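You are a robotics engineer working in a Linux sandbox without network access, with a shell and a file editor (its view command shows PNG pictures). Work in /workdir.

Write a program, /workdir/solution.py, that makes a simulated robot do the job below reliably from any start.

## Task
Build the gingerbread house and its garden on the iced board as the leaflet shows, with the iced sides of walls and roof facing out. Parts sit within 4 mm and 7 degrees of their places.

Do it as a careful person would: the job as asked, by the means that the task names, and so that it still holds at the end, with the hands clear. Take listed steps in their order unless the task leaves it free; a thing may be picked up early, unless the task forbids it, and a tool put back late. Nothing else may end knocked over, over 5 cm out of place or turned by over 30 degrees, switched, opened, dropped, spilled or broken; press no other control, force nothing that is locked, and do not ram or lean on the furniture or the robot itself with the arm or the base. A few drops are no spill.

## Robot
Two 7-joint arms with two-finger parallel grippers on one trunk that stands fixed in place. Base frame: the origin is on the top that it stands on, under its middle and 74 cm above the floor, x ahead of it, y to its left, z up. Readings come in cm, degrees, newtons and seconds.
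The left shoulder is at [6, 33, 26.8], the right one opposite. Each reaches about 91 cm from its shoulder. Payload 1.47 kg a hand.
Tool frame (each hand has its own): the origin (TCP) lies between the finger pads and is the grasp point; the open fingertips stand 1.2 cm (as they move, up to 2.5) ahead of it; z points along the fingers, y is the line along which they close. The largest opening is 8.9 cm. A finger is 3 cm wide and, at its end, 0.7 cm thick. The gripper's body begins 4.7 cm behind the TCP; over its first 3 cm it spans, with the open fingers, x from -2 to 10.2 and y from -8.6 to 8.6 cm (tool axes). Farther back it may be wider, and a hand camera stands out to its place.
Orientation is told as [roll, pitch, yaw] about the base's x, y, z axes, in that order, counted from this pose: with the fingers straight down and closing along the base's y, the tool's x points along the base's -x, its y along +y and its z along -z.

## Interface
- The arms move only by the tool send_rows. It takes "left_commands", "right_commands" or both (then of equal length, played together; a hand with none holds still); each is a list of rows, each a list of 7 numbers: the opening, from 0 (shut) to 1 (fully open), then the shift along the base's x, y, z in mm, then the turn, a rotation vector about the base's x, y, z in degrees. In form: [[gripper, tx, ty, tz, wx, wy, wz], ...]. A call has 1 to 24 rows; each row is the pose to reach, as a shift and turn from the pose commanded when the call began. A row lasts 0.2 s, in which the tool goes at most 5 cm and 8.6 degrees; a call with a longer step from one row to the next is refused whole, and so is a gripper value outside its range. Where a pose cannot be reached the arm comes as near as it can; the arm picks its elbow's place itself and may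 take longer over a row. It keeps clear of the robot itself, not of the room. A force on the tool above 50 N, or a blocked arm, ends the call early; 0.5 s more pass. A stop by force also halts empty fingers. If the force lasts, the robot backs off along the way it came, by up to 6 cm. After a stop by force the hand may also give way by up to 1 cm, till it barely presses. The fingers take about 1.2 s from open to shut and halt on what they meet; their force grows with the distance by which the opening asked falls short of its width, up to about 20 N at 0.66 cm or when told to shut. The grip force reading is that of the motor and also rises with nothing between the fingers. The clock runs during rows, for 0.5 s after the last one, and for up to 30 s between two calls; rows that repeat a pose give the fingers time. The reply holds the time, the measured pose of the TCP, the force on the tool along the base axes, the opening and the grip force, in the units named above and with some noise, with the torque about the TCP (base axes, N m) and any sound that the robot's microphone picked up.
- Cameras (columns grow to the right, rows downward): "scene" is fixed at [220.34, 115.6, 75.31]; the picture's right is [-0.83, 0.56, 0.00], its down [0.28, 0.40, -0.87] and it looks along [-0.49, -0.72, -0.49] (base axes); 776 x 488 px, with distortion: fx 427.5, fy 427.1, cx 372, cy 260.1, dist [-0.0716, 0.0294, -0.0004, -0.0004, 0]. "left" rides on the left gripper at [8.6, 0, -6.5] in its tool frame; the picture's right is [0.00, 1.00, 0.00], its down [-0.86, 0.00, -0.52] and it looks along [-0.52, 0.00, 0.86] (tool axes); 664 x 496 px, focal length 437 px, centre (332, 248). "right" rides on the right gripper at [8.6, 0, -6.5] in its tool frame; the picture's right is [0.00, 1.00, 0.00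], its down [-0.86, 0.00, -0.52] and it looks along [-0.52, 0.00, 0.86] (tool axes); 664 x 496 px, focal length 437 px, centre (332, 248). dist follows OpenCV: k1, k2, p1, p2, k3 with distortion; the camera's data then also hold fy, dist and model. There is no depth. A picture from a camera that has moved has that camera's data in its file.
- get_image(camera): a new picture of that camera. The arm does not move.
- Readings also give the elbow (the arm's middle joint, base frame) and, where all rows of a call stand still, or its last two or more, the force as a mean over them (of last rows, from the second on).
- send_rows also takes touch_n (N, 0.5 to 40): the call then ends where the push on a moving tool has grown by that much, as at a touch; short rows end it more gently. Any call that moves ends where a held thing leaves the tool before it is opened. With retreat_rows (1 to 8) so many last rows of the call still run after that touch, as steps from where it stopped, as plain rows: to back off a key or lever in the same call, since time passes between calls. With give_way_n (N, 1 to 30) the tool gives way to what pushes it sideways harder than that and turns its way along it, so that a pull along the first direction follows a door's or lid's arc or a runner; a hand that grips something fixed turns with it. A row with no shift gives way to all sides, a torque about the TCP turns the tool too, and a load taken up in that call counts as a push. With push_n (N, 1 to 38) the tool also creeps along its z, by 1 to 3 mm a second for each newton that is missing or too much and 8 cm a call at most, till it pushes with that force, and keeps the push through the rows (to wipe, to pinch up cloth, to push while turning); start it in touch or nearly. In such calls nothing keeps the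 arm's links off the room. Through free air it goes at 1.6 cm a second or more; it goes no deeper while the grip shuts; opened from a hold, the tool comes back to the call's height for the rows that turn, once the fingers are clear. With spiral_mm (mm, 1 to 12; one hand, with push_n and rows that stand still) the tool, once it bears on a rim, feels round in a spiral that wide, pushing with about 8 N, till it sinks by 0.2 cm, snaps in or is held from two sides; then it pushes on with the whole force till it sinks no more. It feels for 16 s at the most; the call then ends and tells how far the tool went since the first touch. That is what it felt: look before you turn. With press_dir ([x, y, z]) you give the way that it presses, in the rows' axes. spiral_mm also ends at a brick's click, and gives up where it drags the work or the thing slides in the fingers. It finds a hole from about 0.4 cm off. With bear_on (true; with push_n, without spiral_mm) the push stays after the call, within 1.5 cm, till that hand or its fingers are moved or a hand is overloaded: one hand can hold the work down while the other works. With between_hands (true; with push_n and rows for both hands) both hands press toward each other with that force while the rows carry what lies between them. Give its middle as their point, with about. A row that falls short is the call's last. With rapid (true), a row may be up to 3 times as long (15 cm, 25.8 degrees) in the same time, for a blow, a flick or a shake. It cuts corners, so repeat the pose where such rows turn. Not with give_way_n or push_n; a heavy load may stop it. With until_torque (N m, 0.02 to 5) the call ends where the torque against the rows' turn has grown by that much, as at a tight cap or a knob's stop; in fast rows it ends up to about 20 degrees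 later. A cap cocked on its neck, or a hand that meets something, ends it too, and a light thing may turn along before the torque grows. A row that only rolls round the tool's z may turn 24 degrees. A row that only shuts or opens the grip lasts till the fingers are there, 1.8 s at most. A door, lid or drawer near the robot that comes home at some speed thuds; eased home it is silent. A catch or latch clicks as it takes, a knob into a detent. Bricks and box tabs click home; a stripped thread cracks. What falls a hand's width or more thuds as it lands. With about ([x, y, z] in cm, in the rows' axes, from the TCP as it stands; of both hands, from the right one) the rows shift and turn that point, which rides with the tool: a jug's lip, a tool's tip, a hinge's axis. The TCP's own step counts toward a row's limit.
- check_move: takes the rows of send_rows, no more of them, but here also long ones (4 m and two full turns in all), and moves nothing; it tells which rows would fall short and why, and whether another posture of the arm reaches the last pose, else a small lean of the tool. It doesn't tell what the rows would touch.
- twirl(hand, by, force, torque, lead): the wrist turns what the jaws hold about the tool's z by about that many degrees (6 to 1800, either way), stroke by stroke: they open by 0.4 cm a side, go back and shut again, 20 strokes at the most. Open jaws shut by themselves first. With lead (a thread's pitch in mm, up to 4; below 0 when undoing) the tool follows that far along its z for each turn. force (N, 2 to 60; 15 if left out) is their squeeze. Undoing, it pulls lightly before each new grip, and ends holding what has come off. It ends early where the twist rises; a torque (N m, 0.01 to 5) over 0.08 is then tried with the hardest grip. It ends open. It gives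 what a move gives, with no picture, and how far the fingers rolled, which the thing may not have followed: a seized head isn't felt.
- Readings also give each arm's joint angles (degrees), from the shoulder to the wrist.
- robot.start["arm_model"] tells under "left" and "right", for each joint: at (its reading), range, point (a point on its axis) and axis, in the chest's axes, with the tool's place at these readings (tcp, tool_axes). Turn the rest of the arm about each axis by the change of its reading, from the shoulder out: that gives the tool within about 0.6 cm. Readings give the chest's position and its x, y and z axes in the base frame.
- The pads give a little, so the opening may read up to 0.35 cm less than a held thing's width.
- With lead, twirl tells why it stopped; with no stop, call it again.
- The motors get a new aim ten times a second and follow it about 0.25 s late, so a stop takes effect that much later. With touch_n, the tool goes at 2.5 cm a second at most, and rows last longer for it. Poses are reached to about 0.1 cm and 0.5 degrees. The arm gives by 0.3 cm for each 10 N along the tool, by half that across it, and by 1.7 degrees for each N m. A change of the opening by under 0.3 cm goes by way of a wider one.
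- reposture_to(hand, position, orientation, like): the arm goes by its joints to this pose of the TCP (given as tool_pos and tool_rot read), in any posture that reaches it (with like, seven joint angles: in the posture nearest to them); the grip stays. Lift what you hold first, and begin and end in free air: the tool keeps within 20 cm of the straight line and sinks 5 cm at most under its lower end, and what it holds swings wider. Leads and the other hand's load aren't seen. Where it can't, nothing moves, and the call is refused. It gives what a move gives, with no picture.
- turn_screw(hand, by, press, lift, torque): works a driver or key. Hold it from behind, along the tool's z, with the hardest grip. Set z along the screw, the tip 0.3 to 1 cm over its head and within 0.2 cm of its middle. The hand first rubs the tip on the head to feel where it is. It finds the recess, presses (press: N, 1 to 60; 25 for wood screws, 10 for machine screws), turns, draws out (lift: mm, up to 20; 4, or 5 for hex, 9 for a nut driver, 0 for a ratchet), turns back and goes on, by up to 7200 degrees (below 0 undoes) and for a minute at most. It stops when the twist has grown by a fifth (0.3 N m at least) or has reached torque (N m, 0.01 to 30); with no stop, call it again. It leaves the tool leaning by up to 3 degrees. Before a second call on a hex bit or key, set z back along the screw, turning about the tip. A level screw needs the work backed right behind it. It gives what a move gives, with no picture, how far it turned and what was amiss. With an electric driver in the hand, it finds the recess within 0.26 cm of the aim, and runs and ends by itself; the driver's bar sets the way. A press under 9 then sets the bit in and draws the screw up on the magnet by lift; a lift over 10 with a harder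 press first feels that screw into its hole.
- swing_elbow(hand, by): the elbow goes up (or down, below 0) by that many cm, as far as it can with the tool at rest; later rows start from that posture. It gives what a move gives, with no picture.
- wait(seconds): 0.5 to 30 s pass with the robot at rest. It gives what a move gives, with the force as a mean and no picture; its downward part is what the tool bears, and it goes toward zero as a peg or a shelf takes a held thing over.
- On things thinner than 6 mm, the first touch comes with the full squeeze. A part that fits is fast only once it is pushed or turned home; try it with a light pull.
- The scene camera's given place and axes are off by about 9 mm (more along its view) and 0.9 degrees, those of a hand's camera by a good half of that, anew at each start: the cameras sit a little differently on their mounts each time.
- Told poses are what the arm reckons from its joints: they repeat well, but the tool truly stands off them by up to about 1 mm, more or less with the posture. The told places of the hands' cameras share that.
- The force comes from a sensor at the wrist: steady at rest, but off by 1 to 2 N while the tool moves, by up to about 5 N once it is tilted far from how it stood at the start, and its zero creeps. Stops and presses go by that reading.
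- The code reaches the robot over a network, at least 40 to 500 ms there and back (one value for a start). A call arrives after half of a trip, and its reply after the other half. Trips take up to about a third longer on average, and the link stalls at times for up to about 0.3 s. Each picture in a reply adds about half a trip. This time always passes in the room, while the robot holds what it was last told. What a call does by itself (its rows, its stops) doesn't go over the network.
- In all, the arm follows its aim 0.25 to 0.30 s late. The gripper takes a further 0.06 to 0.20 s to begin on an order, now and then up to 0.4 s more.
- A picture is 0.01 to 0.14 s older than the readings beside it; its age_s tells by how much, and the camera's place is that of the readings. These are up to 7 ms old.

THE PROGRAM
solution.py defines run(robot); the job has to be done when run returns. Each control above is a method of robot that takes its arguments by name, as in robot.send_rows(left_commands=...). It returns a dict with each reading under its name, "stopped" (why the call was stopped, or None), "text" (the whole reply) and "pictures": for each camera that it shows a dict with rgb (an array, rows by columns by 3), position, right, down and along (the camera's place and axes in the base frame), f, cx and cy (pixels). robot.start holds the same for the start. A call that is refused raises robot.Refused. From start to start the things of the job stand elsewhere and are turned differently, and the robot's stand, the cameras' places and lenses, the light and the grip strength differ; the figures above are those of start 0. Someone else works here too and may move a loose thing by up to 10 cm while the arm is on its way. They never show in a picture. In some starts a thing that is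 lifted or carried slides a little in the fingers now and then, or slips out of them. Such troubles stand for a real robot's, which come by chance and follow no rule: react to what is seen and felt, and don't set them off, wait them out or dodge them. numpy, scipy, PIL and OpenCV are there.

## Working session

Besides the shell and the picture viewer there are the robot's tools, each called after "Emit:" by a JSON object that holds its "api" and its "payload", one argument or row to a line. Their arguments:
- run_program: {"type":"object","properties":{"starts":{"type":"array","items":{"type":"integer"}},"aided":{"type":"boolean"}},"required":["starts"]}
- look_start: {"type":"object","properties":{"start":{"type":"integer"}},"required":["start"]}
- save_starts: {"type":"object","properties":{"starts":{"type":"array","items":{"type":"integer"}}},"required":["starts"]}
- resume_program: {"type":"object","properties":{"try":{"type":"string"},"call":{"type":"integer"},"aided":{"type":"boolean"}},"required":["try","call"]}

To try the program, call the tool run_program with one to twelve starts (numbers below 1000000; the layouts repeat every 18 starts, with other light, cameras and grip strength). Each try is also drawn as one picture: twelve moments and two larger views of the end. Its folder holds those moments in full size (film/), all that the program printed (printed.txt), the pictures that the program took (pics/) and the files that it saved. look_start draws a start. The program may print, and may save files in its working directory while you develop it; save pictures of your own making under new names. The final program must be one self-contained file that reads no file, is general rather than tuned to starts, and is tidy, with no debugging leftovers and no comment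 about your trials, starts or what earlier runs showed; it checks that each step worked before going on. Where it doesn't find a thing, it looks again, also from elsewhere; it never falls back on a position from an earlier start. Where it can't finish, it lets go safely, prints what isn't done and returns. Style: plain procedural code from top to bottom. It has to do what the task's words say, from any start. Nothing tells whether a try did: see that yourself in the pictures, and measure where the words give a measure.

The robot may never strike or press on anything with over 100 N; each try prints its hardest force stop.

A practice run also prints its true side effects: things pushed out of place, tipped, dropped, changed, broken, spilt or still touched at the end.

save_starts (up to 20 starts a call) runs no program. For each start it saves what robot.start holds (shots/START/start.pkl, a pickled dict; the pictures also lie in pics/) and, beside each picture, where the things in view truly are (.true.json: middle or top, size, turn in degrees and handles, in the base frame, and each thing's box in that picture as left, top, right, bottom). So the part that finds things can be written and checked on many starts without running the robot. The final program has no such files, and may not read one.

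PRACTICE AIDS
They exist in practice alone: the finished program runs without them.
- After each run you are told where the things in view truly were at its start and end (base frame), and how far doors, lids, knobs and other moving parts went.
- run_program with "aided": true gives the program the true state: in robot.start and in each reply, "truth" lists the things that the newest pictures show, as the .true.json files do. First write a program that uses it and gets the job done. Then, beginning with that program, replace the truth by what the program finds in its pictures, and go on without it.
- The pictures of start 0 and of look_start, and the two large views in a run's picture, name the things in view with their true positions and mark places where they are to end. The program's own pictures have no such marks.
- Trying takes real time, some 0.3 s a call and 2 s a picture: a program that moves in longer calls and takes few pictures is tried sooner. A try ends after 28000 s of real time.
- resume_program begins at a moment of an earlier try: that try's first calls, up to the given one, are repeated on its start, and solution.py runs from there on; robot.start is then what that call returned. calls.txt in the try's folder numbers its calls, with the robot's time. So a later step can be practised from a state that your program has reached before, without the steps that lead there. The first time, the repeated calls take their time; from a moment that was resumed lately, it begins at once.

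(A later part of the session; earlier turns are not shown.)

```bash
cd /workdir && cat src/b_arms.py
```

```text
# ---------------------------------------------------------------- the arms

DOWN = turn(Y, 180)     # the tool's axes at roll, pitch and yaw zero
FULL_GAP = 8.88


def load_arm(start, hand):
    """An arm's joints and tool as they lie with all joint readings at zero, and its camera."""
    model = start["arm_model"][hand]
    chest = pose(start["chest position"], np.transpose(start["chest axes"]))
    frame, axes, points = chest, [], []
    for axis, point, angle in zip(unit(model["axis"]), np.array(model["point"]), model["at"]):
        axes.append(frame[:3, :3] @ axis)
        points.append(point_of(frame, point))
        frame = frame @ pose(point) @ turn(axis, -angle) @ pose(-point)
    tool = pose(model["tcp"], Rotation.from_matrix(np.transpose(model["tool_axes"])).as_matrix())
    return SimpleNamespace(hand=hand, axes=unit(axes), points=np.array(points), zero_tool=frame @ tool,
                           limits=np.array(model["range"]), base=None, bound_for=[], swing=0, asked_gap=FULL_GAP,
                           mount=inverse(chest @ tool) @ told_camera(start["pictures"][hand]), mount_error=np.eye(4))


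def told_camera(picture):
    axes = np.transpose([picture["right"], picture["down"], picture["along"]])
    return pose(picture["position"], Rotation.from_matrix(axes).as_matrix())


def link_frames(arm, postures):
    """For many postures: how each of the seven links has moved from zero, and the tool's pose."""
    frames = [np.tile(np.eye(4), (len(postures), 1, 1))]
    for axis, point, angles in zip(arm.axes, arm.points, np.transpose(postures)):
        joint = frames[0].copy()
        joint[:, :3, :3] = spin(axis, angles)
        joint[:, :3, 3] = point - joint[:, :3, :3] @ point
        frames.append(frames[-1] @ joint)
    return frames[1:] + [frames[-1] @ arm.zero_tool]


def tool_at(arm, posture):
    return link_frames(arm, [posture])[-1][0]


def postures_for(arm, tool):
    """The postures that reach a pose, found in closed form for a sweep of the last joint."""
    axes, (shoulder, elbow, wrist, flange) = arm.axes, arm.points[[0, 3, 5, 6]]
    moved = tool @ inverse(arm.zero_tool)
    q7 = np.arange(-166.0, 167.0, 2.0)
    hand = moved[:3, :3] @ spin(axes[6], -q7)
    reach = point_of(moved, flange) + hand @ (wrist - flange) - shoulder
    upper, fore = elbow - shoulder, wrist - elbow
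    cosine = ((reach ** 2).sum(1) - upper @ upper - fore @ fore) / (2 * np.linalg.norm(upper) * np.linalg.norm(fore))
    within = np.abs(cosine) < 0.95
    if not within.any():
        return np.zeros((0, 7))
    q7, hand, reach = q7[within], hand[within], unit(reach[within])
    q4 = angle_about(axes[3], fore, upper) + np.degrees(np.arccos(cosine[within]))
    bent = spin(axes[3], q4)
    span = unit(upper + bent @ fore)
    swing = unit(np.cross(span, reach))
    aimed = spin(swing, angle_about(swing, span, reach))
    roll_axis, pitch_axis = aimed @ bent @ axes[4], hand @ axes[5]
    along_roll, along_pitch = (roll_axis * reach).sum(1), (pitch_axis * reach).sum(1)
    ratio = -along_roll * along_pitch / np.sqrt(np.maximum((1 - along_roll ** 2) * (1 - along_pitch ** 2), 1e-9))
    found = []
    for side, lean in product((1, -1), (1, -1)):
        swivel = angle_about(reach, roll_axis, pitch_axis) + side * np.degrees(np.arccos(np.clip(ratio, -1, 1)))
        ball = spin(reach, swivel) @ aimed
        q1 = angle_about(axes[0], lean * np.cross(axes[1], axes[2]), ball @ axes[2])
        rest = spin(axes[0], -q1) @ ball
        q2 = angle_about(axes[1], axes[2], rest @ axes[2])
        q3 = angle_about(axes[2], axes[1], spin(axes[1], -q2) @ rest @ axes[1])
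        rest = np.swapaxes(ball @ bent, 1, 2) @ hand
        q5 = angle_about(axes[4], axes[5], rest @ axes[5])
        q6 = angle_about(axes[5], axes[6], spin(axes[4], -q5) @ rest @ axes[6])
        found.append(np.c_[q1, q2, q3, q4, q5, q6, q7][np.abs(ratio) < 1])
    found = np.vstack(found)
    return found[((found > arm.limits[:, 0] + 6) & (found < arm.limits[:, 1] - 6)).all(1)]


def awkwardness(arm, postures):
    """Low for postures with the elbow up and the joints away from their ends."""
    postures = np.atleast_2d(postures)
    elbow_height = carry(link_frames(arm, postures)[2], arm.points[3:4])[:, 0, 2]
    middle, width = np.array([(0, 0, 0, 110, 0, 75, 0), (110, 70, 50, 70, 90, 70, 170)])
    return ((((postures - middle) / width) ** 2).sum(1) + (np.maximum(48 - elbow_height, 0) / 8) ** 2
            + 3 * (postures[:, 0] < arm.swing))


# ---------------------------------------------------------------- room to move

HAND_BODY = [np.r_[box((-2.2, 2.2), (-5.2, 5.2), (-4.7,)), box((-3.6, 3.6), (-4.5, 4.5), (-15,))],
             box((-5.6, -3.2), (-2.2, 2.2), (-11.5, -7.6)), box((7.2, 10.9), (-1.4, 1.4), (-9.6, -6.1)),
             np.r_[box((3,), (-0.6, 0.6), (-12.7, -11.2)), box((8,), (-0.6, 0.6), (-9.5, -8))]]


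def fingertip(gap):
    """How far the fingertips stand ahead of the TCP; the fingers swing on links."""
    return np.sqrt(5.47 ** 2 - (gap / 2 - 0.94) ** 2) - 2.97


def finger_pieces(gap):
    tip, half = fingertip(gap), gap / 2
    one = [box((-1.5, 1.5), (half, half + 0.7), (tip - 3.75, tip)),
           box((-0.9, 0.9), (half + 0.7, half + 1.35), (tip - 5, tip - 0.8)),
           np.r_[box((-1.4, 1.4), (half + 0.2, half + 1.5), (tip - 3.9,)), box((-1.4, 1.4), (1.3, 2.7), (-4.7,))],
           np.r_[box((-0.7, 0.7), (half + 1.4,), (tip - 3.9, tip - 5)),
                 box((-0.7, 0.7), (5.45 + 0.37 * gap,), (-3.4 - 0.3 * gap, -5 - 0.3 * gap))]]
    return one + [piece * (1, -1, 1) for piece in one]


@lru_cache(maxsize=None)
def hand_balls(gap):
    """The gripper with its camera as balls in the tool frame: x, y, z, radius."""
    fingers = np.vstack([skin(piece, 0.55) for piece in finger_pieces(gap)])
    body = np.vstack([skin(piece, 1.0) for piece in HAND_BODY])
    return np.r_[np.c_[fingers, np.zeros(len(fingers))], np.c_[body, np.full(len(body), 0.3)]]


def carry_balls(frames, balls):
    centres = carry(np.asarray(frames), balls[:, :3]).reshape(-1, 3)
    return np.c_[centres, np.resize(balls[:, 3], len(centres))]


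def chain(start, end, radius):
    return np.c_[np.linspace(start, end, 6), np.full(6, radius)]


def link_balls(arm, postures):
    """Balls round the column, the upper arm, the forearm and the wrist, with the motors at their sides."""
    frames = link_frames(arm, postures)
    shoulder, elbow, wrist, flange = arm.points[[0, 3, 5, 6]]
    outward = np.sign(shoulder[1]) * Y
    return [chain(shoulder * (1, 1, 0), shoulder, 6.5),
            np.r_[carry_balls(frames[1], chain(shoulder, shoulder - 4 * outward + 10 * Z, 5)),
                  carry_balls(frames[2], np.r_[chain(shoulder + 10 * Z, elbow, 5), chain(elbow, elbow + 7 * outward, 5)])],
            carry_balls(frames[3], chain(wrist - 25 * Z, wrist, 5)),
            carry_balls(frames[5], np.r_[chain(wrist - 4 * Y, wrist + 4 * Y, 5.5), chain(flange - 11 * Z, flange, 5)])]


def free_swing(job, arm):
    """How far outward the first joint can turn before the motor inside the shoulder comes near anything."""
    shoulder = arm.points[0]
    for angle in range(20, -180, -5):
        motor = shoulder + spin(arm.axes[0], angle) @ (-7.5 * np.sign(shoulder[1]) * Y)
        if clearance(np.r_[motor, 5][None], job.things) < 0.5:
            break
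    return angle + 10


def clearance(balls, things, table=True, enough=3.0):
    """The least distance of the balls from the things and the table, up to what is enough."""
    least = min(enough, (balls[:, 2] - balls[:, 3]).min()) if table else enough
    for thing in things:
        frame = where(thing)
        near = balls[balls[:, 2] - balls[:, 3] < carry(frame, thing.shape.corners)[:, 2].max() + least]
        local = carry(inverse(frame), near[:, :3])
        inside = np.maximum(thing.shape.low - local, local - thing.shape.high).max(1) - near[:, 3] < least
        if inside.any():
            for piece in thing.shape.pieces:
                least = min(least, (-depth_in(piece, local[inside]) - near[inside, 3]).min())
    return least


def ball_gap(some, others):
    squares = (some[:, :3] ** 2).sum(1)[:, None] + (others[:, :3] ** 2).sum(1) - 2 * some[:, :3] @ others[:, :3].T
    return (np.sqrt(np.maximum(squares, 0)) - some[:, 3:] - others[:, 3]).min()


def part_balls(part, frame):
    return np.c_[carry(frame, part.shape.skin), np.zeros(len(part.shape.skin))]


def other_arm(job, arm):
    return job.arms[arm is job.arms[0]]


def arm_clearance(job, arm, postures, with_other=True):
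    """The room that the links have toward the things, and that the hand has toward the robot."""
    column, upper, fore, wrist = link_balls(arm, postures)
    coarse = hand_balls(FULL_GAP)[::25] + (0, 0, 0, 1)
    hand = carry_balls(link_frames(arm, postures)[-1], coarse)
    other = other_arm(job, arm)
    claimed = [other.posture] + other.bound_for
    others = link_balls(other, claimed) + [carry_balls(link_frames(other, claimed)[-1], coarse)]
    others = np.vstack(others) if with_other else others[0]
    return min(clearance(np.r_[upper, fore, wrist], things_but(job, *things_on(job, arm))),
               ball_gap(np.r_[hand, wrist], column), ball_gap(np.r_[hand, wrist, fore], others) - 2)


def moving_clearance(job, arm, postures):
    """The room that the arm, its hand and its load have in these postures."""
    held = things_on(job, arm)
    balls = np.vstack([hand_balls(round(arm.gap, 1))[::3]] + [part_balls(part, part.local)[::3] for part in held])
    return min(clearance(carry_balls(link_frames(arm, postures)[-1], balls), things_but(job, *held)),
               arm_clearance(job, arm, postures))


def best_posture(job, arm, tool, near=None, with_other=True):
    """A comfortable posture for a pose that keeps the links clear, or None."""
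    postures = postures_for(arm, tool)
    if not len(postures):
        return None
    cost = awkwardness(arm, postures)
    usable = cost < 9
    if near is not None:
        cost = cost + (((postures - near) / 150) ** 2).sum(1)
    for posture in postures[usable][np.argsort(cost[usable])][:40:5]:
        if arm_clearance(job, arm, [posture], with_other) > 1.0:
            return posture
    return None


def joint_path(start, end):
    return np.linspace(start, end, int(np.abs((end - start) * (1, 1, 1, 1, 0.6, 0.6, 0.3)).max() / 1.5) + 2)


def raised(job, arm, posture, height):
    """A like posture with the tool at least that high, drawn in as far as it has to be."""
    tool = tool_at(arm, posture)
    tool[2, 3] = max(tool[2, 3], height)
    inward = unit((arm.points[0] - tool[:3, 3]) * (1, 1, 0))
    for drawn_in in (0, 4, 8, 14, -6):
        postures = postures_for(arm, pose(inward * drawn_in) @ tool)
        if len(postures):
            nearest = postures[np.argmin(((postures - posture) ** 2).sum(1))]
            if np.abs(nearest - posture).max() < 70:
                return nearest
    return posture


def plan_route(job, arm, goal):
    """Postures that lead to the goal with the joints turning evenly between them, or None."""
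    start, known = arm.posture, {}
    at_ends = [moving_clearance(job, arm, [end]) - 0.3 for end in (start, goal)]

    def leg_is_clear(a, b):
        key = a.tobytes() + b.tobytes()
        if key not in known:
            needed = min([1.5] + [room for room, end in zip(at_ends, (start, goal)) if a is end or b is end])
            known[key] = moving_clearance(job, arm, joint_path(a, b)) > needed
        return known[key]

    if leg_is_clear(start, goal):
        return [goal]
    for height in (22, 29, 36, 44):
        first, middle, last = (raised(job, arm, q, height) for q in (start, (start + goal) / 2, goal))
        for via in ([middle], [first], [last], [first, last], [first, middle, last]):
            if all(leg_is_clear(a, b) for a, b in zip([start] + via, via + [goal])):
                return via + [goal]
    return None


# ---------------------------------------------------------------- moving

def note_readings(job, reply):
    for arm in job.arms:
        angles = Rotation.from_euler("xyz", reply[arm.hand + "_tool_rot"], degrees=True)
        arm.local = pose(reply[arm.hand + "_tool_pos"], angles.as_matrix()) @ DOWN
        arm.posture = np.array(reply[arm.hand + "_joint angles"], float)
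        arm.gap = reply[arm.hand + "_finger_gap"]
        arm.squeeze = reply[arm.hand + "_grasp_force"]
    return not reply["stopped"]


def glide(job, arm, *goals, gap=None, step=2.5, turn_step=6.0, rest=0, **options):
    """Moves the tool in straight lines through the goals. False if it was stopped on the way."""
    arm.asked_gap = arm.asked_gap if gap is None else gap
    tools = [where(arm)]
    for goal in goals:
        start = tools[-1]
        count = int(max(np.array(apart(start, goal)) / (step, turn_step))) + 1
        tools += [nudged(start, difference(start, goal) * k / count) for k in range(1, count + 1)]
    tools = tools[1:] + tools[-1:] * rest
    for first in range(0, len(tools), 24):
        if not close_to(where(arm), tools[first], 4.9, 8.5):
            return False
        opening = float(np.clip(arm.asked_gap / FULL_GAP, 0, 1))
        rows = [[opening] + (difference(where(arm), tool) * (10, 10, 10, 1, 1, 1)).tolist()
                for tool in tools[first:first + 24]]
        if not note_readings(job, job.robot.send_rows(**{arm.hand + "_commands": rows}, **options)):
            return False
    return True


def set_gap(job, arm, gap):
    glide(job, arm, gap=gap, rest=1)


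def travel(job, arm, goal):
    """Takes the arm through free air into a posture. False if it can't get there."""
    route = plan_route(job, arm, goal)
    for posture in route or []:
        tool = tool_at(arm, posture)
        angles = Rotation.from_matrix((tool @ DOWN)[:3, :3]).as_euler("xyz", degrees=True)
        try:
            note_readings(job, job.robot.reposture_to(hand=arm.hand, position=tool[:3, 3].tolist(),
                                                      orientation=angles.tolist(), like=posture.tolist()))
        except job.robot.Refused:
            glide(job, arm, *link_frames(arm, joint_path(arm.posture, posture)[:0:-2][::-1])[-1], step=4)
        if not close_to(where(arm), tool, 1.0, 4.0):
            return False
    return route is not None


def park(job, arm):
    """Puts an arm high up in front of its own shoulder, out of the other's way."""
    side = np.sign(arm.points[0, 1])
    spot = arm.points[0] + (24, side * 19, 12)
    if np.linalg.norm(where(arm)[:3, 3] - spot) < 3:
        return
    for yaw in (-90, 0, 90, 180):
        posture = best_posture(job, arm, pose(spot) @ turn(Z, side * yaw) @ DOWN, arm.posture)
        if posture is not None and travel(job, arm, posture):
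            return
```

```bash
cd /workdir && cat src/c_vision.py
```

```text
# ---------------------------------------------------------------- pictures

@lru_cache(maxsize=None)
def hand_shape(gap):
    return shape(dark=finger_pieces(gap) + HAND_BODY[:2])


def take_picture(job, arm):
    picture = job.robot.get_image(camera=arm.hand)["pictures"][arm.hand]
    told = told_camera(picture)
    hands = [SimpleNamespace(shape=hand_shape(round(one.gap, 1)), base=None, local=where(one)) for one in job.arms]
    view = SimpleNamespace(arm=arm, told=told, eye=told @ arm.mount_error, hands=hands,
                           rgb=np.asarray(picture["rgb"], np.float32), focal=picture["f"],
                           centre=np.array([picture["cx"], picture["cy"]]) - 0.5)
    note_background(job, view)
    return view


def note_background(job, view):
    """Marks where a view shows known things, and where it shows the board's white icing."""
    view.covered, view.maps = silhouettes(view, job.things, 4), {}
    view.icing = silhouettes(view, [thing for thing in job.things if thing.kind == "board"], 2)


def project(view, points, eye=None):
    """The pixels at which points of the base frame show."""
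    eye = view.eye if eye is None else eye
    seen = (points - eye[:3, 3]) @ eye[:3, :3]
    return seen[..., :2] / np.maximum(seen[..., 2:], 0.5) * view.focal + view.centre


def on_plane(view, pixel, height):
    ray = view.eye[:3, :3] @ np.r_[(pixel - view.centre) / view.focal, 1]
    return view.eye[:3, 3] + ray * (height - view.eye[2, 3]) / min(ray[2], -0.05)


def sample(image, pixels):
    """The values of an image at a grid of pixels; zero outside."""
    return cv2.remap(image, np.asarray(pixels, np.float32), None, cv2.INTER_LINEAR)


def in_picture(view, pixels, margin=0):
    return ((pixels >= margin) & (pixels <= np.array(view.rgb.shape[1::-1]) - 1 - margin)).all(-1)


def blur(image, sigma):
    return cv2.GaussianBlur(image, (0, 0), sigma)


def morph(image, operation, size, outline=cv2.MORPH_RECT):
    return cv2.morphologyEx(image, operation, cv2.getStructuringElement(outline, (int(size) | 1,) * 2))


def ramp(values, zero, one):
    return np.clip((values - zero) / (one - zero), 0, 1)


def silhouettes(view, things, widened=0):
    """A mask of the pixels that the things cover."""
    mask = np.zeros(view.rgb.shape[:2], np.uint8)
    for thing in things:
        for piece in thing.shape.pieces:
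            corners = carry(where(thing), piece.corners)
            if ((corners - view.eye[:3, 3]) @ view.eye[:3, 2]).min() > 1:
                cv2.fillConvexPoly(mask, cv2.convexHull(project(view, corners).round().astype(np.int32)), 1)
    return morph(mask, cv2.MORPH_DILATE, 2 * widened) > 0


def hidden(eye, points, things, margin=0.0):
    """Which points can't be seen from the eye because one of the things is in the way."""
    result = np.zeros(len(points), bool)
    for thing in things:
        to_thing = inverse(where(thing))
        starts, end = carry(to_thing, points), point_of(to_thing, eye[:3, 3])
        for piece in thing.shape.pieces:
            outside = starts @ piece.planes[:, :3].T + piece.planes[:, 3] - margin
            rate = (end - starts) @ piece.planes[:, :3].T + 1e-9
            enters = np.where(rate < 0, -outside / rate, 0).max(1)
            leaves = np.where(rate > 0, -outside / rate, 1).min(1)
            result |= np.maximum(enters, 0.005) < leaves
    return result


def table_light(light, bare, size):
    """How light the bare table is round each pixel."""
    level = np.median(light[bare]) if bare.mean() > 0.01 else 5.1
    bare, window = np.float32(bare & (light > level - 0.25)), (int(size), int(size))
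    return level + cv2.blur(np.minimum(light - level, 0.2) * bare, window) / (cv2.blur(bare, window) + 0.05)


def colour_map(view, colour):
    """For each pixel, from 0 to 1, how much it looks like one of the kit's colours."""
    if not view.maps:
        red, green, blue = np.moveaxis(np.log(blur(view.rgb, 0.8) + 8), 2, 0)
        light = (red + green + blue) / 3
        grey = (np.abs(red - green) < 0.15) & (np.abs(green - blue) < 0.15) & (light > 4.6)
        cast = [np.median(tint[grey]) if grey.mean() > 0.03 else 0 for tint in (red - green, green - blue)]
        reddish, yellowish = red - green - cast[0], green - blue - cast[1]
        plain, lit = ramp(np.hypot(reddish, yellowish), 0.35, 0.15), ramp(np.maximum(red, green), 3.4, 3.8)
        per_cm = view.focal * -min(view.eye[2, 2], -0.5) / max(view.eye[2, 3] - 2, 12)
        bright = ramp(light - table_light(light, grey & ~view.covered, 9 * per_cm), 0.08, 0.22) * plain
        bright[view.icing] *= 0.45
        stripes = ramp(reddish - 2 * np.abs(yellowish), 0.04, 0.16) * ramp(red, 4.6, 5.0)
        paper = morph(blue, cv2.MORPH_CLOSE, 5 * per_cm)
        baked = ramp(reddish + 0.15 * (red - 5), 0.35, 0.47) * ramp(yellowish - 0.4 * reddish, 0.0, 0.15)
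        view.maps.update(
            brown=baked * ramp(reddish, 0.95, 0.75), orange=baked * ramp(red, 4.5, 4.8),
            white=np.maximum(bright, 0.4 * plain * ramp(light, 4.5, 4.8)),
            wood=ramp(np.abs(reddish) + np.abs(yellowish), 0.2, 0.55) * lit,
            green=ramp(-reddish, 0.05, 0.35) * lit,
            red=ramp(reddish - 0.5 * np.abs(yellowish), 0.2, 0.4) * ramp(yellowish, -0.3, -0.1) * ramp(red, 3.9, 4.3),
            purple=ramp(-yellowish, 0.0, 0.4) * ramp(reddish, 0.1, 0.3) * lit,
            stripes=stripes, ink=ramp(paper - blue, 0.3, 1.1) * ramp(paper, 4.7, 5.1),
            candy=np.maximum(bright, np.where(view.icing, *(morph(stripes, cv2.MORPH_CLOSE, size * per_cm)
                                                            for size in (1.4, 0.5)))))
    return view.maps[colour].astype(np.float32, copy=False)


# ---------------------------------------------------------------- fitting shapes to pictures

def edges_near(view, points, normals, inside, reach):
    """Looks along each normal for the place where the map `inside` falls off.

    Gives a mask of the points for which there is one, and the pixels of the edges.
    """
    steps = np.arange(-reach - 3, reach + 3.01, 0.5)
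    start, rows = project(view, points), np.arange(len(points))
    lines = start[:, None] + normals[:, None] * steps[:, None]
    values = cv2.blur(sample(inside, lines), (3, 1))
    fall = values[:, :-12] + values[:, 3:-9] - values[:, 9:-3] - values[:, 12:]
    rough = np.argmax(fall * (1 - 0.5 * (steps[6:-6] / reach) ** 2), axis=1)
    change = np.linalg.norm(np.gradient(cv2.GaussianBlur(sample(view.rgb, lines), (9, 1), 1.5), axis=1), axis=2)
    peak = rough + 2 + np.argmax(change[rows[:, None], rough[:, None] + np.arange(2, 11)], axis=1)
    before, at, after = (change[rows, peak + k] for k in (-1, 0, 1))
    fine = steps[peak] + np.clip(0.25 * (after - before) / np.maximum(2 * at - before - after, 1e-3), -0.5, 0.5)
    found = (fall[rows, rough] > 0.6) & in_picture(view, lines).all(1)
    return found, start + normals * fine[:, None]


def outline(view, form, frame):
    """Points of a shape on its outline in a view, with outward normals in the picture and colours."""
    points, normals, colours = [np.zeros((0, 3))], [np.zeros((0, 2))], []
    for piece in form.pieces:
        pixels = project(view, carry(frame, piece.corners))
        order = cv2.convexHull(pixels.astype(np.float32), returnPoints=False)[:, 0]
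        order = np.r_[order, order[0]]
        sides = np.diff(pixels[order], axis=0)
        way = np.r_[0, np.cumsum(np.linalg.norm(sides, axis=1))]
        marks = np.arange(1, way[-1], max(3.5, way[-1] / 250))
        points.append(np.transpose([np.interp(marks, way, column) for column in piece.corners[order].T]))
        normals.append(unit(sides[np.searchsorted(way, marks) - 1][:, ::-1] * (1, -1)))
        colours += [piece.colour] * len(marks)
    points, normals = np.vstack(points), np.vstack(normals)
    beside = carry(frame, points) + 0.1 * normals @ view.eye[:3, :2].T
    beyond = beside + 20 * unit(beside - view.eye[:3, 3])
    colours, free = np.array(colours), ~hidden(view.eye, beside, [SimpleNamespace(shape=form, base=None, local=frame)])
    for colour in set(colours):
        alike = SimpleNamespace(pieces=[piece for piece in form.pieces if piece.colour == colour])
        free &= (colours != colour) | ~hidden(view.eye, beyond, [SimpleNamespace(shape=alike, base=None, local=frame)])
    return points[free], normals[free], colours[free]


def rims():
    """Points on the rims of the board's slots and holes, with their outward directions."""
    points, outward = [], []
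    for x, y, diameter in HOLES:
        points += list(ring(diameter / 2, DECK, 16) + (x, y, 0))
        outward += list(ring(1, count=16))
    for (x, y, *size), (across, along), side in product(SLOTS, ((X, Y), (Y, X)), (-1, 1)):
        half = np.r_[size, 0] / 2
        for way in np.linspace(0.22 - half @ along, half @ along - 0.22, int(3 + 2 * half @ along)):
            points.append((x, y, DECK) + side * across * half + way * along)
            outward.append(side * across)
    return np.array(points), np.array(outward)


RIMS = rims()


def edge_marks(job, view, thing, frame, reach):
    """The edges of a thing that a view shows near where they would be at this pose."""
    if thing.kind == "board":
        points, outward = RIMS
        along = project(view, carry(frame, points + 0.01 * np.cross(outward, Z))) - project(view, carry(frame, points))
        normals, colours = unit(along[:, ::-1] * (1, -1)), np.full(len(points), "ink")
    else:
        points, normals, colours = outline(view, thing.shape, frame)
    placed = carry(frame, points)
    visible = in_picture(view, project(view, placed), reach + 3)
    visible[visible] = ~hidden(view.eye, placed[visible], things_but(job, thing), 0.12)
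    visible[visible] = ~hidden(view.eye, placed[visible], view.hands, 0.12)
    found, pixels = np.zeros(len(points), bool), np.zeros((len(points), 2))
    for colour in set(colours[visible]):
        these = visible & (colours == colour)
        found[these], pixels[these] = edges_near(view, placed[these], normals[these], colour_map(view, colour), reach)
    return SimpleNamespace(view=view, points=placed[found], pixels=pixels[found], normals=normals[found],
                           sought=visible.sum())


def misses(marks, motion=np.eye(4), eye=None):
    """By how many pixels the model's edges, after a motion, lie outside the ones that were seen."""
    return ((project(marks.view, carry(motion, marks.points), eye) - marks.pixels) * marks.normals).sum(1)


def agreement(all_marks, within=1.8):
    """The share of the edges in sight that lie where the model has them."""
    agreeing = sum((np.abs(misses(marks)) < within).sum() for marks in all_marks)
    return agreeing / max(sum(marks.sought for marks in all_marks), 15)


def fit(job, views, thing, leeway, reaches=(8, 5, 3), riders=(), axes=np.eye(3)):
    """Moves the record of a thing onto its edges in the views, and tells how well they agree.

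    The leeway is how far it may be off along and about the given axes. Riders move with it.
    """
    start = where(thing)

    def all_marks(reach):
        return [edge_marks(job, view, one, where(one), reach) for view in views for one in (thing, *riders)]

    def moved(x):
        change = x[:6] * leeway
        return nudged(start, np.r_[axes @ change[:3], axes @ change[3:]], thing.shape.middle)

    def residuals(x, seen, undo):
        return np.concatenate([misses(marks, moved(x) @ undo) + 0.15 * x[6] for marks in seen])

    x = np.zeros(7)
    for reach in reaches:
        x = solve(residuals, x, reach / 4, all_marks(reach), inverse(where(thing)))
        note_pose(thing, moved(x), thing.base)
    return agreement(all_marks(3))


def solve(residuals, x, scale, *arguments):
    """Least squares that discounts outliers and holds each unknown to about one unit."""
    for _ in range(6):
        now = residuals(x, *arguments)
        slopes = np.transpose([(residuals(x + 1e-3 * step, *arguments) - now) / 1e-3 for step in np.eye(len(x))])
        weighted = slopes.T / (scale ** 2 + now ** 2)
        x = x - np.linalg.solve(weighted @ slopes + np.eye(len(x)), weighted @ now + x)
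    return x


def evidence(job, views, part):
    """For each view and colour of a part: from -1 to 1, how much each pixel speaks for the part being there."""
    maps = []
    for view in views:
        others = [thing for thing in things_but(job, part) if thing.kind not in DECKS]
        free = ~silhouettes(view, others + view.hands, 3)
        for colour in sorted(set(part.shape.facets.colours)):
            filled = morph(colour_map(view, colour), cv2.MORPH_CLOSE, 5)
            maps.append((view, colour, np.float32((2 * filled - 1) * free)))
    return maps


def likeness(maps, form, frames):
    """For many poses of a shape: how much of its colours the views show where it would be."""
    facet, scores = form.facets, 0.0
    for view, colour, image in maps:
        these = facet.colours == colour
        points = carry(frames, facet.points[these])
        normals = facet.normals[these] @ np.swapaxes(frames[:, :3, :3], 1, 2)
        facing = np.maximum((unit(view.eye[:3, 3] - points) * normals).sum(2), 0)
        scores += (sample(image, project(view, points)) * facing).sum(1)
    return 4 * scores / len(facet.points) / len(maps) * len(set(facet.colours))


def search(maps, form, guesses, leeway, axes=np.eye(3), keep=4):
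    """The likeliest poses of a shape, best first, by refining the best guesses in ever smaller steps."""
    guesses, random, found = np.array(guesses), np.random.default_rng(0), []
    scores = np.concatenate([likeness(maps, form, some) for some in np.array_split(guesses, len(guesses) // 300 + 1)])
    for _ in range(min(keep, len(guesses))):
        best = guesses[np.argmax(scores)]
        scores[(guesses[:, :3, :3] * best[:3, :3]).sum((1, 2)) > 2.6] -= 1
        for scale in 0.8 ** np.arange(12):
            changes = random.normal(size=(50, 6)) * leeway * scale
            changes[0] = 0
            changes = np.c_[changes[:, :3] @ axes.T, changes[:, 3:] @ axes.T]
            tried = likeness(maps, form, nudged(best, changes, form.middle))
            best = nudged(best, changes[np.argsort(-tried)[:4]].mean(0), form.middle)
        found.append((likeness(maps, form, best[None])[0], best))
    return sorted(found, key=lambda entry: -entry[0])


def calibrate(job, arm, views):
    """Finds how a hand's camera really sits, from views of the board with the wrist turned."""
    start_board, start_error = where(job.board), arm.mount_error

    def unpack(x):
        return (nudged(start_board, x[:6] * (1, 1, 0.01, 0.02, 0.02, 3)),
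                start_error @ nudged(np.eye(4), x[6:12] * (0.5, 0.5, 0.5, 1, 1, 1)))

    def residuals(x, seen, undo):
        board, error = unpack(x)
        return np.concatenate([misses(marks, board @ back, marks.view.told @ error) + 0.3 * x[12]
                               for marks, back in zip(seen, undo)])

    seen, undo = [], []
    for view in views:
        job.board.local = locate([view], board_pattern(), start_board)[1]
        if fit(job, [view], job.board, (1, 1, 0.5, 1, 1, 3), (6, 4, 3)) > 0.5:
            seen.append(edge_marks(job, view, job.board, job.board.local, 3))
            undo.append(inverse(job.board.local))
    job.board.local = start_board
    if len(seen) < 3:
        return False
    x = np.zeros(13)
    for scale in (10, 1):
        x = solve(residuals, x, scale, seen, undo)
    job.board.local, arm.mount_error = unpack(x)
    return np.median(np.abs(residuals(x, seen, undo))) < 0.7


# ---------------------------------------------------------------- finding the large things

PLAN_CORNER, PLAN_SIZE, PLAN_SCALE = np.array([-20, -100]), (120, 200), 2.5


def plan_view(views, colour, height):
    """A colour's map as seen from straight above at a height: rows along x, columns along y."""
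    cells = np.indices((np.array(PLAN_SIZE) * PLAN_SCALE).astype(int)).transpose(1, 2, 0) / PLAN_SCALE + PLAN_CORNER
    points = np.dstack([cells, np.full(cells.shape[:2], height)])
    total, weight = 0.0, 1e-3
    for view in views:
        pixels, free = project(view, points), np.float32(~silhouettes(view, view.hands, 25))
        total = total + sample(blur(colour_map(view, colour), 1.5) * free, pixels)
        weight = weight + sample(free, pixels)
    return total / weight


def locate(views, pattern, near=None):
    """The score and the pose on the table at which a pattern matches the views best.

    A pattern is a list of layers: a colour, a height, spots that have the colour, spots that don't.
    """
    plans = [blur(plan_view(views, colour, height), 0.8) for colour, height, _, _ in pattern]
    radius = int(max(np.linalg.norm(np.r_[have, lack], axis=1).max() for _, _, have, lack in pattern) * PLAN_SCALE) + 2
    yaws = np.arange(0, 360, 4) if near is None else angle_about(Z, X, near[:3, 0]) + np.arange(-4, 5, 2)
    best = (-np.inf, None)
    for yaw in yaws:
        score = 0.0
        for plan, (_, _, have, lack) in zip(plans, pattern):
            kernel = np.zeros((2 * radius + 1,) * 2, np.float32)
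            for spots, sign in ((have, 1), (lack, -1)):
                cells = np.round(spots @ spin(Z, yaw)[:2, :2].T * PLAN_SCALE).astype(int) + radius
                np.add.at(kernel, tuple(cells.T), sign / len(spots) / len(pattern))
            score = score + cv2.filter2D(plan, -1, kernel, borderType=cv2.BORDER_CONSTANT)
        if score.max() > best[0]:
            cell = np.array(np.unravel_index(score.argmax(), score.shape))
            best = (score.max(), shift(*(cell / PLAN_SCALE + PLAN_CORNER)) @ turn(Z, yaw))
    return best


def patch(x, y, width, depth, spacing=0.4):
    return np.array(list(product(np.linspace(x - width / 2, x + width / 2, int(width / spacing) + 2),
                                 np.linspace(y - depth / 2, y + depth / 2, int(depth / spacing) + 2))))


def surround(x, y, width, depth, by):
    spots = patch(0, 0, width + 2 * by, depth + 2 * by)
    return spots[(np.abs(spots) > (width / 2, depth / 2)).any(1)] + (x, y)


def board_pattern():
    cuts = SLOTS + [(x, y, 0.85 * diameter, 0.85 * diameter) for x, y, diameter in HOLES]
    return [("ink", DECK, np.vstack([patch(x, y, w - 0.3, d - 0.3) for x, y, w, d in cuts]),
             np.vstack([surround(x, y, w + 1, d + 1, 1.2) for x, y, w, d in cuts]))]


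def rack_pattern(kind):
    width, depth, _ = SHAPES[kind].high - SHAPES[kind].low
    packed = [(SHAPES[part], x, y) for part, x, y, _ in PACKED[kind]]
    layers = [("wood", DECK, surround(0, 0, width - 6, depth - 6, 2.7), surround(0, 0, width + 1, depth + 1, 1.5))]
    for colour in sorted({form.pieces[0].colour for form, _, _ in packed} & {"brown", "green", "purple"}):
        cuts = [(x, y, form.high[0], form.high[1]) for form, x, y in packed if form.pieces[0].colour == colour]
        layers.append((colour, 3.2, np.vstack([patch(*cut) for cut in cuts]), patch(0, 0, width, depth, 1.0)))
    return layers


def leaflet_pattern():
    """The title and the rows of drawings, by their height on the sheet, their middles and their width."""
    rows = [(4.5, (-16.2, -2.5, 11.9), 2.5), (13.5, (-16, 0, 8.2, 16.2), 2.0), (22, (-7.3, 0.3, 8, 16), 2.0),
            (28.4, (-14, -6, 2, 7), 6.0)]
    layers = []
    for height, middles, width in rows:
        _, y, z = point_of(LEAFLET_SHEET, (0, 0, height))
        blanks = (14, 17, 19) if height > 27 else (-10, 5.5, 18.5) if height < 9 else (-20.3, -12, -4, 4, 12)
        layers.append(("ink", z, np.vstack([patch(x, y, width, 0.5) for x in middles]),
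                       np.vstack([patch(x, y, 0.8, 1.0) for x in blanks])))
    return layers




PATTERNS = {"leaflet": (leaflet_pattern(), 0.27), "board": (board_pattern(), 0.2),
            "house rack": (rack_pattern("house rack"), 0.45), "garden rack": (rack_pattern("garden rack"), 0.5)}
```

```bash
cd /workdir && cat src/d_finding.py src/e_planning.py
```

```text
# ---------------------------------------------------------------- looking

SURVEY_SPOTS = [[(50, -42), (45, -10), (22, -8), (48, 15), (48, 46), (24, 52), (16, 12)],
                [(60, 55), (30, 32), (60, 20), (60, -15), (28, -28), (35, -55)]]
FLAT_LEEWAY = (0.3, 0.3, 0.08, 0.05, 0.05, 0.7)


def arms_by_nearness(job, spot):
    return sorted(job.arms, key=lambda arm: np.linalg.norm(arm.points[0, :2] - spot[:2]))


def look_at(job, arm, spot, distances, slants, worth=lambda eye: 0.0):
    """Takes a picture of a spot from a side that is worth it and easy to reach; None if there is none."""
    options = []
    for (rank, distance), slant, yaw in product(enumerate(distances), slants, range(0, 360, 30)):
        eye = turn(Z, yaw) @ turn(Y, 31 - slant) @ DOWN @ arm.mount
        eye[:3, 3] = spot - distance * eye[:3, 2]
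        options.append((rank + abs(slant - slants[0]) / 12 - worth(eye), eye @ inverse(arm.mount)))
    reachable = []
    for cost, tool in sorted(options, key=lambda option: option[0]):
        posture = best_posture(job, arm, tool, arm.posture) if len(reachable) < 8 else None
        if posture is not None and moving_clearance(job, arm, [posture]) > 1.6:
            effort = awkwardness(arm, posture)[0] / 2 + np.abs(posture - arm.posture).max() / 100
            reachable.append((cost + effort, posture))
    for _, posture in sorted(reachable, key=lambda option: option[0]):
        if travel(job, arm, posture):
            return take_picture(job, arm)
    return None


def look_alone(job, spot, *how):
    """The same with whichever arm can do it, while the other one keeps out of the way."""
    for arm in arms_by_nearness(job, spot):
        park(job, other_arm(job, arm))
        view = look_at(job, arm, spot, *how)
        if view is not None:
            return view
    return None


def look_round(job, spots, slants=(0, 15, 31)):
    views = [look_alone(job, np.r_[spot, 0], (52,), slants) for spot in spots]
    return [view for view in views if view is not None]


def share_in_sight(job, eye, part, hands=()):
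    points = carry(where(part), part.shape.facets.points[::6])
    return 1 - hidden(eye, points, [*things_but(job, part), *hands]).mean()


def rack_riders(job, rack):
    return [part for part in things_on(job, rack) if "gumdrop" not in part.kind and part.kind != "cane"]


def note_large_things(job, views, kinds):
    """Records those of the large things that the views show. True if they show all."""
    for kind in kinds:
        pattern, least = PATTERNS[kind]
        score, frame = locate(views, pattern)
        if score > least and kind in job.large:
            job.large[kind].local = frame
        elif score > least:
            job.large[kind] = add_thing(job, kind, frame)
    for arm in job.arms if "leaflet" in job.large else []:
        arm.swing = free_swing(job, arm)
    return all(kind in job.large for kind in kinds)


def roll_and_look(job, arm, angles):
    return [take_picture(job, arm) for angle in angles if travel(job, arm, np.r_[arm.posture[:6], angle])]


def calibrate_over_board(job, arm, survey_views):
    park(job, other_arm(job, arm))
    middle, views = middle_of(job.board) * (1, 1, 0), [view for view in survey_views if view.arm is arm]
    for drawn_in, height in product((0, 4, 8, 12), (19, 24)):
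        spot = middle + height * Z + drawn_in * unit((arm.points[0] - middle) * (1, 1, 0))
        postures = [best_posture(job, arm, pose(spot) @ turn(Z, yaw) @ DOWN) for yaw in range(0, 360, 90)]
        postures = sorted((q for q in postures if q is not None), key=lambda q: q[6])
        if postures and travel(job, arm, postures[0]):
            views += roll_and_look(job, arm, (-110, 0, 110))
            if calibrate(job, arm, views):
                return True
    return False


def survey(job):
    """Finds the leaflet, the board and the racks, and calibrates the cameras. Gives the views, or None."""
    views = []
    for arm in job.arms:
        glide(job, arm, shift(z=max(0, 35 - where(arm)[2, 3])) @ where(arm), step=4)
        eyes = {roll: tool_at(arm, np.r_[arm.posture[:6], roll]) @ arm.mount for roll in range(-160, 161, 20)}
        views += roll_and_look(job, arm, [max(eyes, key=lambda roll: point_of(inverse(eyes[roll]), 15 * X)[2])])
    note_large_things(job, views, ["leaflet"])
    for spots in SURVEY_SPOTS:
        views += look_round(job, spots)
        if note_large_things(job, views, PATTERNS):
            break
    if not all(kind in job.large for kind in DECKS):
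        return None
    job.board = job.large["board"]
    if not all(calibrate_over_board(job, arm, views) for arm in job.arms):
        return None
    for view in views:
        view.eye = view.told @ view.arm.mount_error
    for kind, parts in PACKED.items():
        rack = job.large[kind]
        for part, *spot in parts:
            add_thing(job, part, pose(spot), rack)
        fit(job, views, rack, (1.5, 1.5, 0.02, 0.01, 0.01, 3), (14, 8, 5, 3), things_on(job, rack))
    add_thing(job, "clutter", where(job.large["house rack"]))
    for view in views:
        note_background(job, view)
    return views


# ---------------------------------------------------------------- finding loose parts

SIDES_UP = [np.eye(4), turn(X, 90), turn(X, -90), turn(Y, 90), turn(Y, -90), turn(X, 180)]


def ground(job, spot):
    """The height of the surface under a spot."""
    decks = [job.large[kind] for kind in DECKS]
    return DECK if clearance(np.array([[spot[0], spot[1], DECK / 2, 0]]), decks, table=False) < 0 else 0.0


def resting(job, form, spot, attitude):
    """The pose of a shape that rests in this attitude with its middle over a spot."""
    height = ground(job, spot) - carry(attitude, form.corners)[:, 2].min()
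    return pose(np.r_[spot[:2] - point_of(attitude, form.middle)[:2], height]) @ attitude


def sightings(job, views, part):
    """Where the views show something like the part that nothing else accounts for: scores and poses."""
    form, found = part.shape, []
    colour = "stripes" if part.kind == "cane" else form.pieces[0].colour
    heights = [np.ptp(carry(side, form.corners)[:, 2]) for side in SIDES_UP]
    attitudes = [turn(Z, yaw) @ side for side, height in zip(SIDES_UP, heights) if height < 1.8 * min(heights)
                 for yaw in range(0, 360, 15)]
    offsets = pose(np.r_[[(0, 0, 0)], ring(1.3, count=6), ring(2.6, count=12)], np.tile(np.eye(3), (19, 1, 1)))
    for view in views:
        maps = evidence(job, [view], part)
        mask = np.uint8((colour_map(view, colour) > 0.6) & (morph(np.abs(maps[0][2]), cv2.MORPH_ERODE, 5) > 0))
        _, _, stats, middles = cv2.connectedComponentsWithStats(morph(mask, cv2.MORPH_CLOSE, 15))
        for blob in np.argsort(-stats[1:, cv2.CC_STAT_AREA])[:8] + 1:
            spot = on_plane(view, middles[blob], 1 + ground(job, on_plane(view, middles[blob], 2)))
            if stats[blob, cv2.CC_STAT_AREA] >= 10 and -5 < spot[0] < 85 and abs(spot[1]) < 90:
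                level = np.array([resting(job, form, spot, attitude) for attitude in attitudes])
                guesses = (offsets[:, None] @ level).reshape(-1, 4, 4)
                found += search(maps, form, guesses, (0.6, 0.6, 0.2, 3, 3, 10), keep=2)[:1]
    return sorted((entry for entry in found if entry[0] > 0.25), key=lambda entry: -entry[0])


def pin_down(job, views, part):
    """Finds the full pose of a part in views from different sides, near its record. True if it is there."""
    form, maps, rough = part.shape, evidence(job, views, part), middle_of(part)
    starts = [frame for _, frame in sightings(job, views, part)
              if np.linalg.norm(point_of(frame, form.middle) - rough) < 4]
    tumbles = np.c_[np.zeros((600, 3)), Rotation.random(600, random_state=0).as_rotvec(degrees=True)]
    tumbles[0] = 0
    guesses = np.concatenate([nudged(start, tumbles, form.middle) for start in [where(part)] + starts[:3]])
    results = []
    for _, frame in search(maps, form, guesses, (0.7, 0.7, 0.7, 15, 15, 15), keep=8)[:3]:
        note_pose(part, frame, part.base)
        agreeing = fit(job, views, part, (0.4, 0.4, 0.4, 8, 8, 8), (6, 4, 3, 3))
        results.append((agreeing * likeness(maps, form, where(part)[None])[0], where(part)))
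    score, frame = max(results, key=lambda result: result[0])
    note_pose(part, frame, part.base)
    settle(job, views, part)
    return score > 0.3


def settle(job, views, part):
    """Makes the record of a part exactly level if it lies nearly so."""
    frame, form = where(part), part.shape
    up = frame[:3, :3] @ np.round(frame[2, :3] * 0.6)
    tilt = np.cross(up, Z)
    level = resting(job, form, middle_of(part), pose(axes=Rotation.from_rotvec(tilt).as_matrix() @ frame[:3, :3]))
    if up[2] > 0.993 and close_to(frame, level, 0.4, 8, form.middle):
        note_pose(part, level, part.base)
        fit(job, views, part, (0.3, 0.3, 0.01, 0.05, 0.05, 5), (4, 3))


def examine(job, part):
    """Looks at a loose part closely from two sides and records its pose. True if it is there."""
    views = []

    def worth(eye):
        spread = min([np.linalg.norm(eye[:3, 2] - view.eye[:3, 2]) for view in views] + [0.7])
        return 8 * share_in_sight(job, eye, part) + 12 * spread

    for _ in range(2):
        view = look_alone(job, middle_of(part), (25, 33, 42), (25, 12, 38), worth)
        if view is None:
            return False
        views.append(view)
    return pin_down(job, views, part)


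def find(job, part, views):
    """Finds a loose part in the views or, failing that, by looking round again."""
    for spots in [[]] + SURVEY_SPOTS:
        views, tried = look_round(job, spots, (22, 10, 31)) if spots else views, []
        note_pose(part, shift(z=-50), None)
        for _, frame in sightings(job, views, part):
            if len(tried) < 4 and not any(close_to(frame, other, 3, 180, part.shape.middle) for other in tried):
                tried.append(frame)
                note_pose(part, frame, None)
                if examine(job, part):
                    return True
    note_pose(part, shift(z=-50), None)
    return False
# ---------------------------------------------------------------- planning a move

def either_way(frame, ways=2):
    return [frame @ turn(Z, yaw) for yaw in range(0, 360, 360 // ways)]


def place(name, kind, poses, lift=1.2, let_go=None, base="board"):
    """A place on the board: the poses that are right there, and those in which a part may be let go."""
    return SimpleNamespace(name=name, kind=kind, poses=poses, let_go=let_go or poses, lift=lift, base=base)


def roof_place(name, side):
    """The roof's lower edge rests in the gables' hooks; the ridge stays raised where a finger needs room."""
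    seated = shift(0, 3.6, 11.8) @ turn(Z, 90 * side) @ turn(X, PITCH - 90) @ shift(0, -0.35, -7.75)
    raised_by = [seated @ shift(0, 0.35, 0.7 * np.sin(np.radians(angle))) @ turn(X, angle) @ shift(0, -0.35)
                 for angle in (1, 13)]
    return place(name, "roof", [seated], 1.2, raised_by)


def leaflet_steps():
    sides = (("left", -1), ("right", 1))
    return [
        place("gable with the window", "back gable", [shift(0, 7.75, SLOT_FLOOR) @ turn(Z, 180)]),
        *[place(f"{name} wall", "wall", [shift(4.65 * side, 3.6, SLOT_FLOOR) @ turn(Z, 90 * side)])
          for name, side in sides],
        place("gable with the doorway", "front gable", [shift(0, -0.55, SLOT_FLOOR)]),
        place("door", "door", either_way(shift(1.8, -2.7, SLOT_FLOOR) @ turn(Z, 90))),
        *[roof_place(f"{name} roof", side) for name, side in sides],
        place("chimney", "chimney", either_way(shift(0, 3.6, 11.58))),
        *[place(f"{name} tree foot", "tree foot", either_way(shift(9.5 * side, -4.4, SLOT_FLOOR)))
          for name, side in sides],
        *[place(f"{name} tree tip", "tree tip", either_way(shift(9.5 * side, -4.4, 1.85) @ turn(Z, 90)), 4.75)
          for name, side in sides],
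        *[place(f"{name} candy cane", "cane", [shift(10.2 * side, 5.6, SLOT_FLOOR) @ turn(Z, 90 - 90 * side)])
          for name, side in sides],
        *[place(f"gumdrop {k + 1}", colour + " gumdrop", either_way(shift(3.6 * k - 5.4, -7.7, 1.0), 6), 0.8)
          for k, colour in enumerate(("orange", "purple", "purple", "orange"))],
    ]


def holds(closing, width, points, leans, depths, cost=0.0):
    """Ways to hold a part: the tool's pose in the part's frame, the width between the fingers and a cost.

    The fingers close along an axis, lean about it from straight above, and reach past a point by a depth.
    Earlier entries of the lists are the better ones.
    """
    result = []
    for (a, point), (b, lean), (c, depth) in product(enumerate(points), enumerate(leans), enumerate(depths)):
        for angle, flip in product({lean, -lean}, (1, -1)):
            along = spin(closing, angle) @ -Z
            axes = np.transpose([np.cross(flip * closing, along), flip * closing, along])
            result.append(SimpleNamespace(tool=pose(point + (depth - fingertip(width)) * along, axes), width=width,
                                          cost=cost + 0.5 * (a + b + c)))
    return result


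UPRIGHT = (0, 15, 30)
HOLDS = {
    "back gable": holds(Y, 0.7, [(0, 0, 10)], UPRIGHT, [2.0]),
    "front gable": holds(Y, 0.7, [(0, 0, 10)], UPRIGHT, [2.0]),
    "wall": holds(Y, 0.7, [(0, 0, 5.4)], UPRIGHT, [1.3]),
    "roof": holds(Y, 0.7, [(0, 0, 7.0)], UPRIGHT, [1.3]),
    "door": holds(Y, 0.7, [(x, 0, 4.2) for x in (0, 0.6, -0.6)], UPRIGHT, [1.1]),
    "tree foot": holds(Y, 0.6, [(0, 0, 4.2)], UPRIGHT, [1.3]),
    "tree tip": holds(Y, 0.6, [(0, 0, 5.2)], [0], [0.25]),
    "chimney": holds(Y, 2.6, [(0, 0, 3.2)], (0, 20, 40, 60, 80), [1.2, 0.5])
    + holds(X, 3.8, [(0, 0, 3.2)], (0, 20, 40, 60, 80), [1.2, 0.5], 0.3),
    "cane": holds(Y, 0.96, [(0.7, 0, 7.0)], UPRIGHT, [1.6])
    + holds(X, 0.96, [(0, 0, z) for z in (4.2, 3.4)], (90,), [0.38, 0.2])
    + holds(X, 0.96, [(0, 0, z) for z in (4.2, 3.4)], (75,), [0.0]),
}
HOLDS["purple gumdrop"] = HOLDS["orange gumdrop"] = [
    hold for closing in ring(1, count=12)[:6] for hold in holds(closing, 1.8, [(0, 0, 2)], [0], [0.7])]


def backed_off(tool, distance):
    return tool @ shift(z=-distance)


def room_for_hand(job, part, tool, width):
    """How wide the fingers can open round a part, and the room that the hand then has."""
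    others = things_but(job, part)
    for extra in (1.4, 0.9, 0.5):
        balls = carry_balls(np.array([tool, backed_off(tool, 2.5)]), hand_balls(round(width + extra, 1)))
        room = clearance(balls, others, table=False, enough=0.6)
        if (balls[:, 2] - balls[:, 3]).min() < 0.03 or room < -0.5:
            return None, -1.0
        if room > 0.2:
            break
    return width + extra, room


def reach(job, arm, tools, near):
    """Postures in which an arm goes straight through the poses, or None."""
    postures = [best_posture(job, arm, tools[0], near, with_other=False)]
    for tool in tools[1:]:
        options = postures_for(arm, tool)
        if postures[-1] is None or not len(options):
            return None
        changes = np.abs(options - postures[-1]).max(1)
        postures.append(options[np.argmin(changes)])
        if changes.min() > 30 or arm_clearance(job, arm, postures[-1:], with_other=False) < 0.7:
            return None
    return postures


def hover_height(job, part, target, least):
    """How far above its target a part hangs clear of everything."""
    for height in np.arange(least + 1, 13):
        if clearance(part_balls(part, shift(z=height) @ target), things_but(job, part)) > 0.9:
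            break
    return height


def plan_move(job, part, spot):
    """The best way for one hand to take a part and bring it to a place, or None."""
    base, options = where(job.large[spot.base]), []
    targets = [(frame, hover_height(job, part, base @ frame, spot.lift)) for frame in spot.let_go]
    for hold in HOLDS[part.kind]:
        taking = where(part) @ hold.tool
        gap, room = room_for_hand(job, part, taking, hold.width) if taking[2, 2] < -0.3 else (None, -1)
        for target, hover in targets if room > 0.03 else []:
            release, room_there = room_for_hand(job, part, base @ target @ hold.tool, hold.width)
            cost = hold.cost + 3 * (1.2 - room - room_there) + min(apart(target, one)[1] for one in spot.poses) / 5
            if room_there > 0.03:
                options.append(dict(cost=cost, hold=hold, gap=gap, release=release, target=target, hover=hover))
    best = None
    for option, arm in product(sorted(options, key=lambda option: option["cost"]), job.arms):
        if best is not None and option["cost"] + 1 > best.total:
            break
        taking, placing = where(part) @ option["hold"].tool, base @ option["target"] @ option["hold"].tool
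        first = reach(job, arm, [backed_off(taking, 6), taking], arm.posture)
        last = first and reach(job, arm, [shift(z=option["hover"] + 3) @ placing, placing], first[0])
        if last:
            total = option["cost"] + awkwardness(arm, [first[1], last[1]]).sum() / 2
            if best is None or total < best.total:
                best = SimpleNamespace(**option, total=total, arm=arm, part=part, spot=spot, first=first, last=last)
    return best
```

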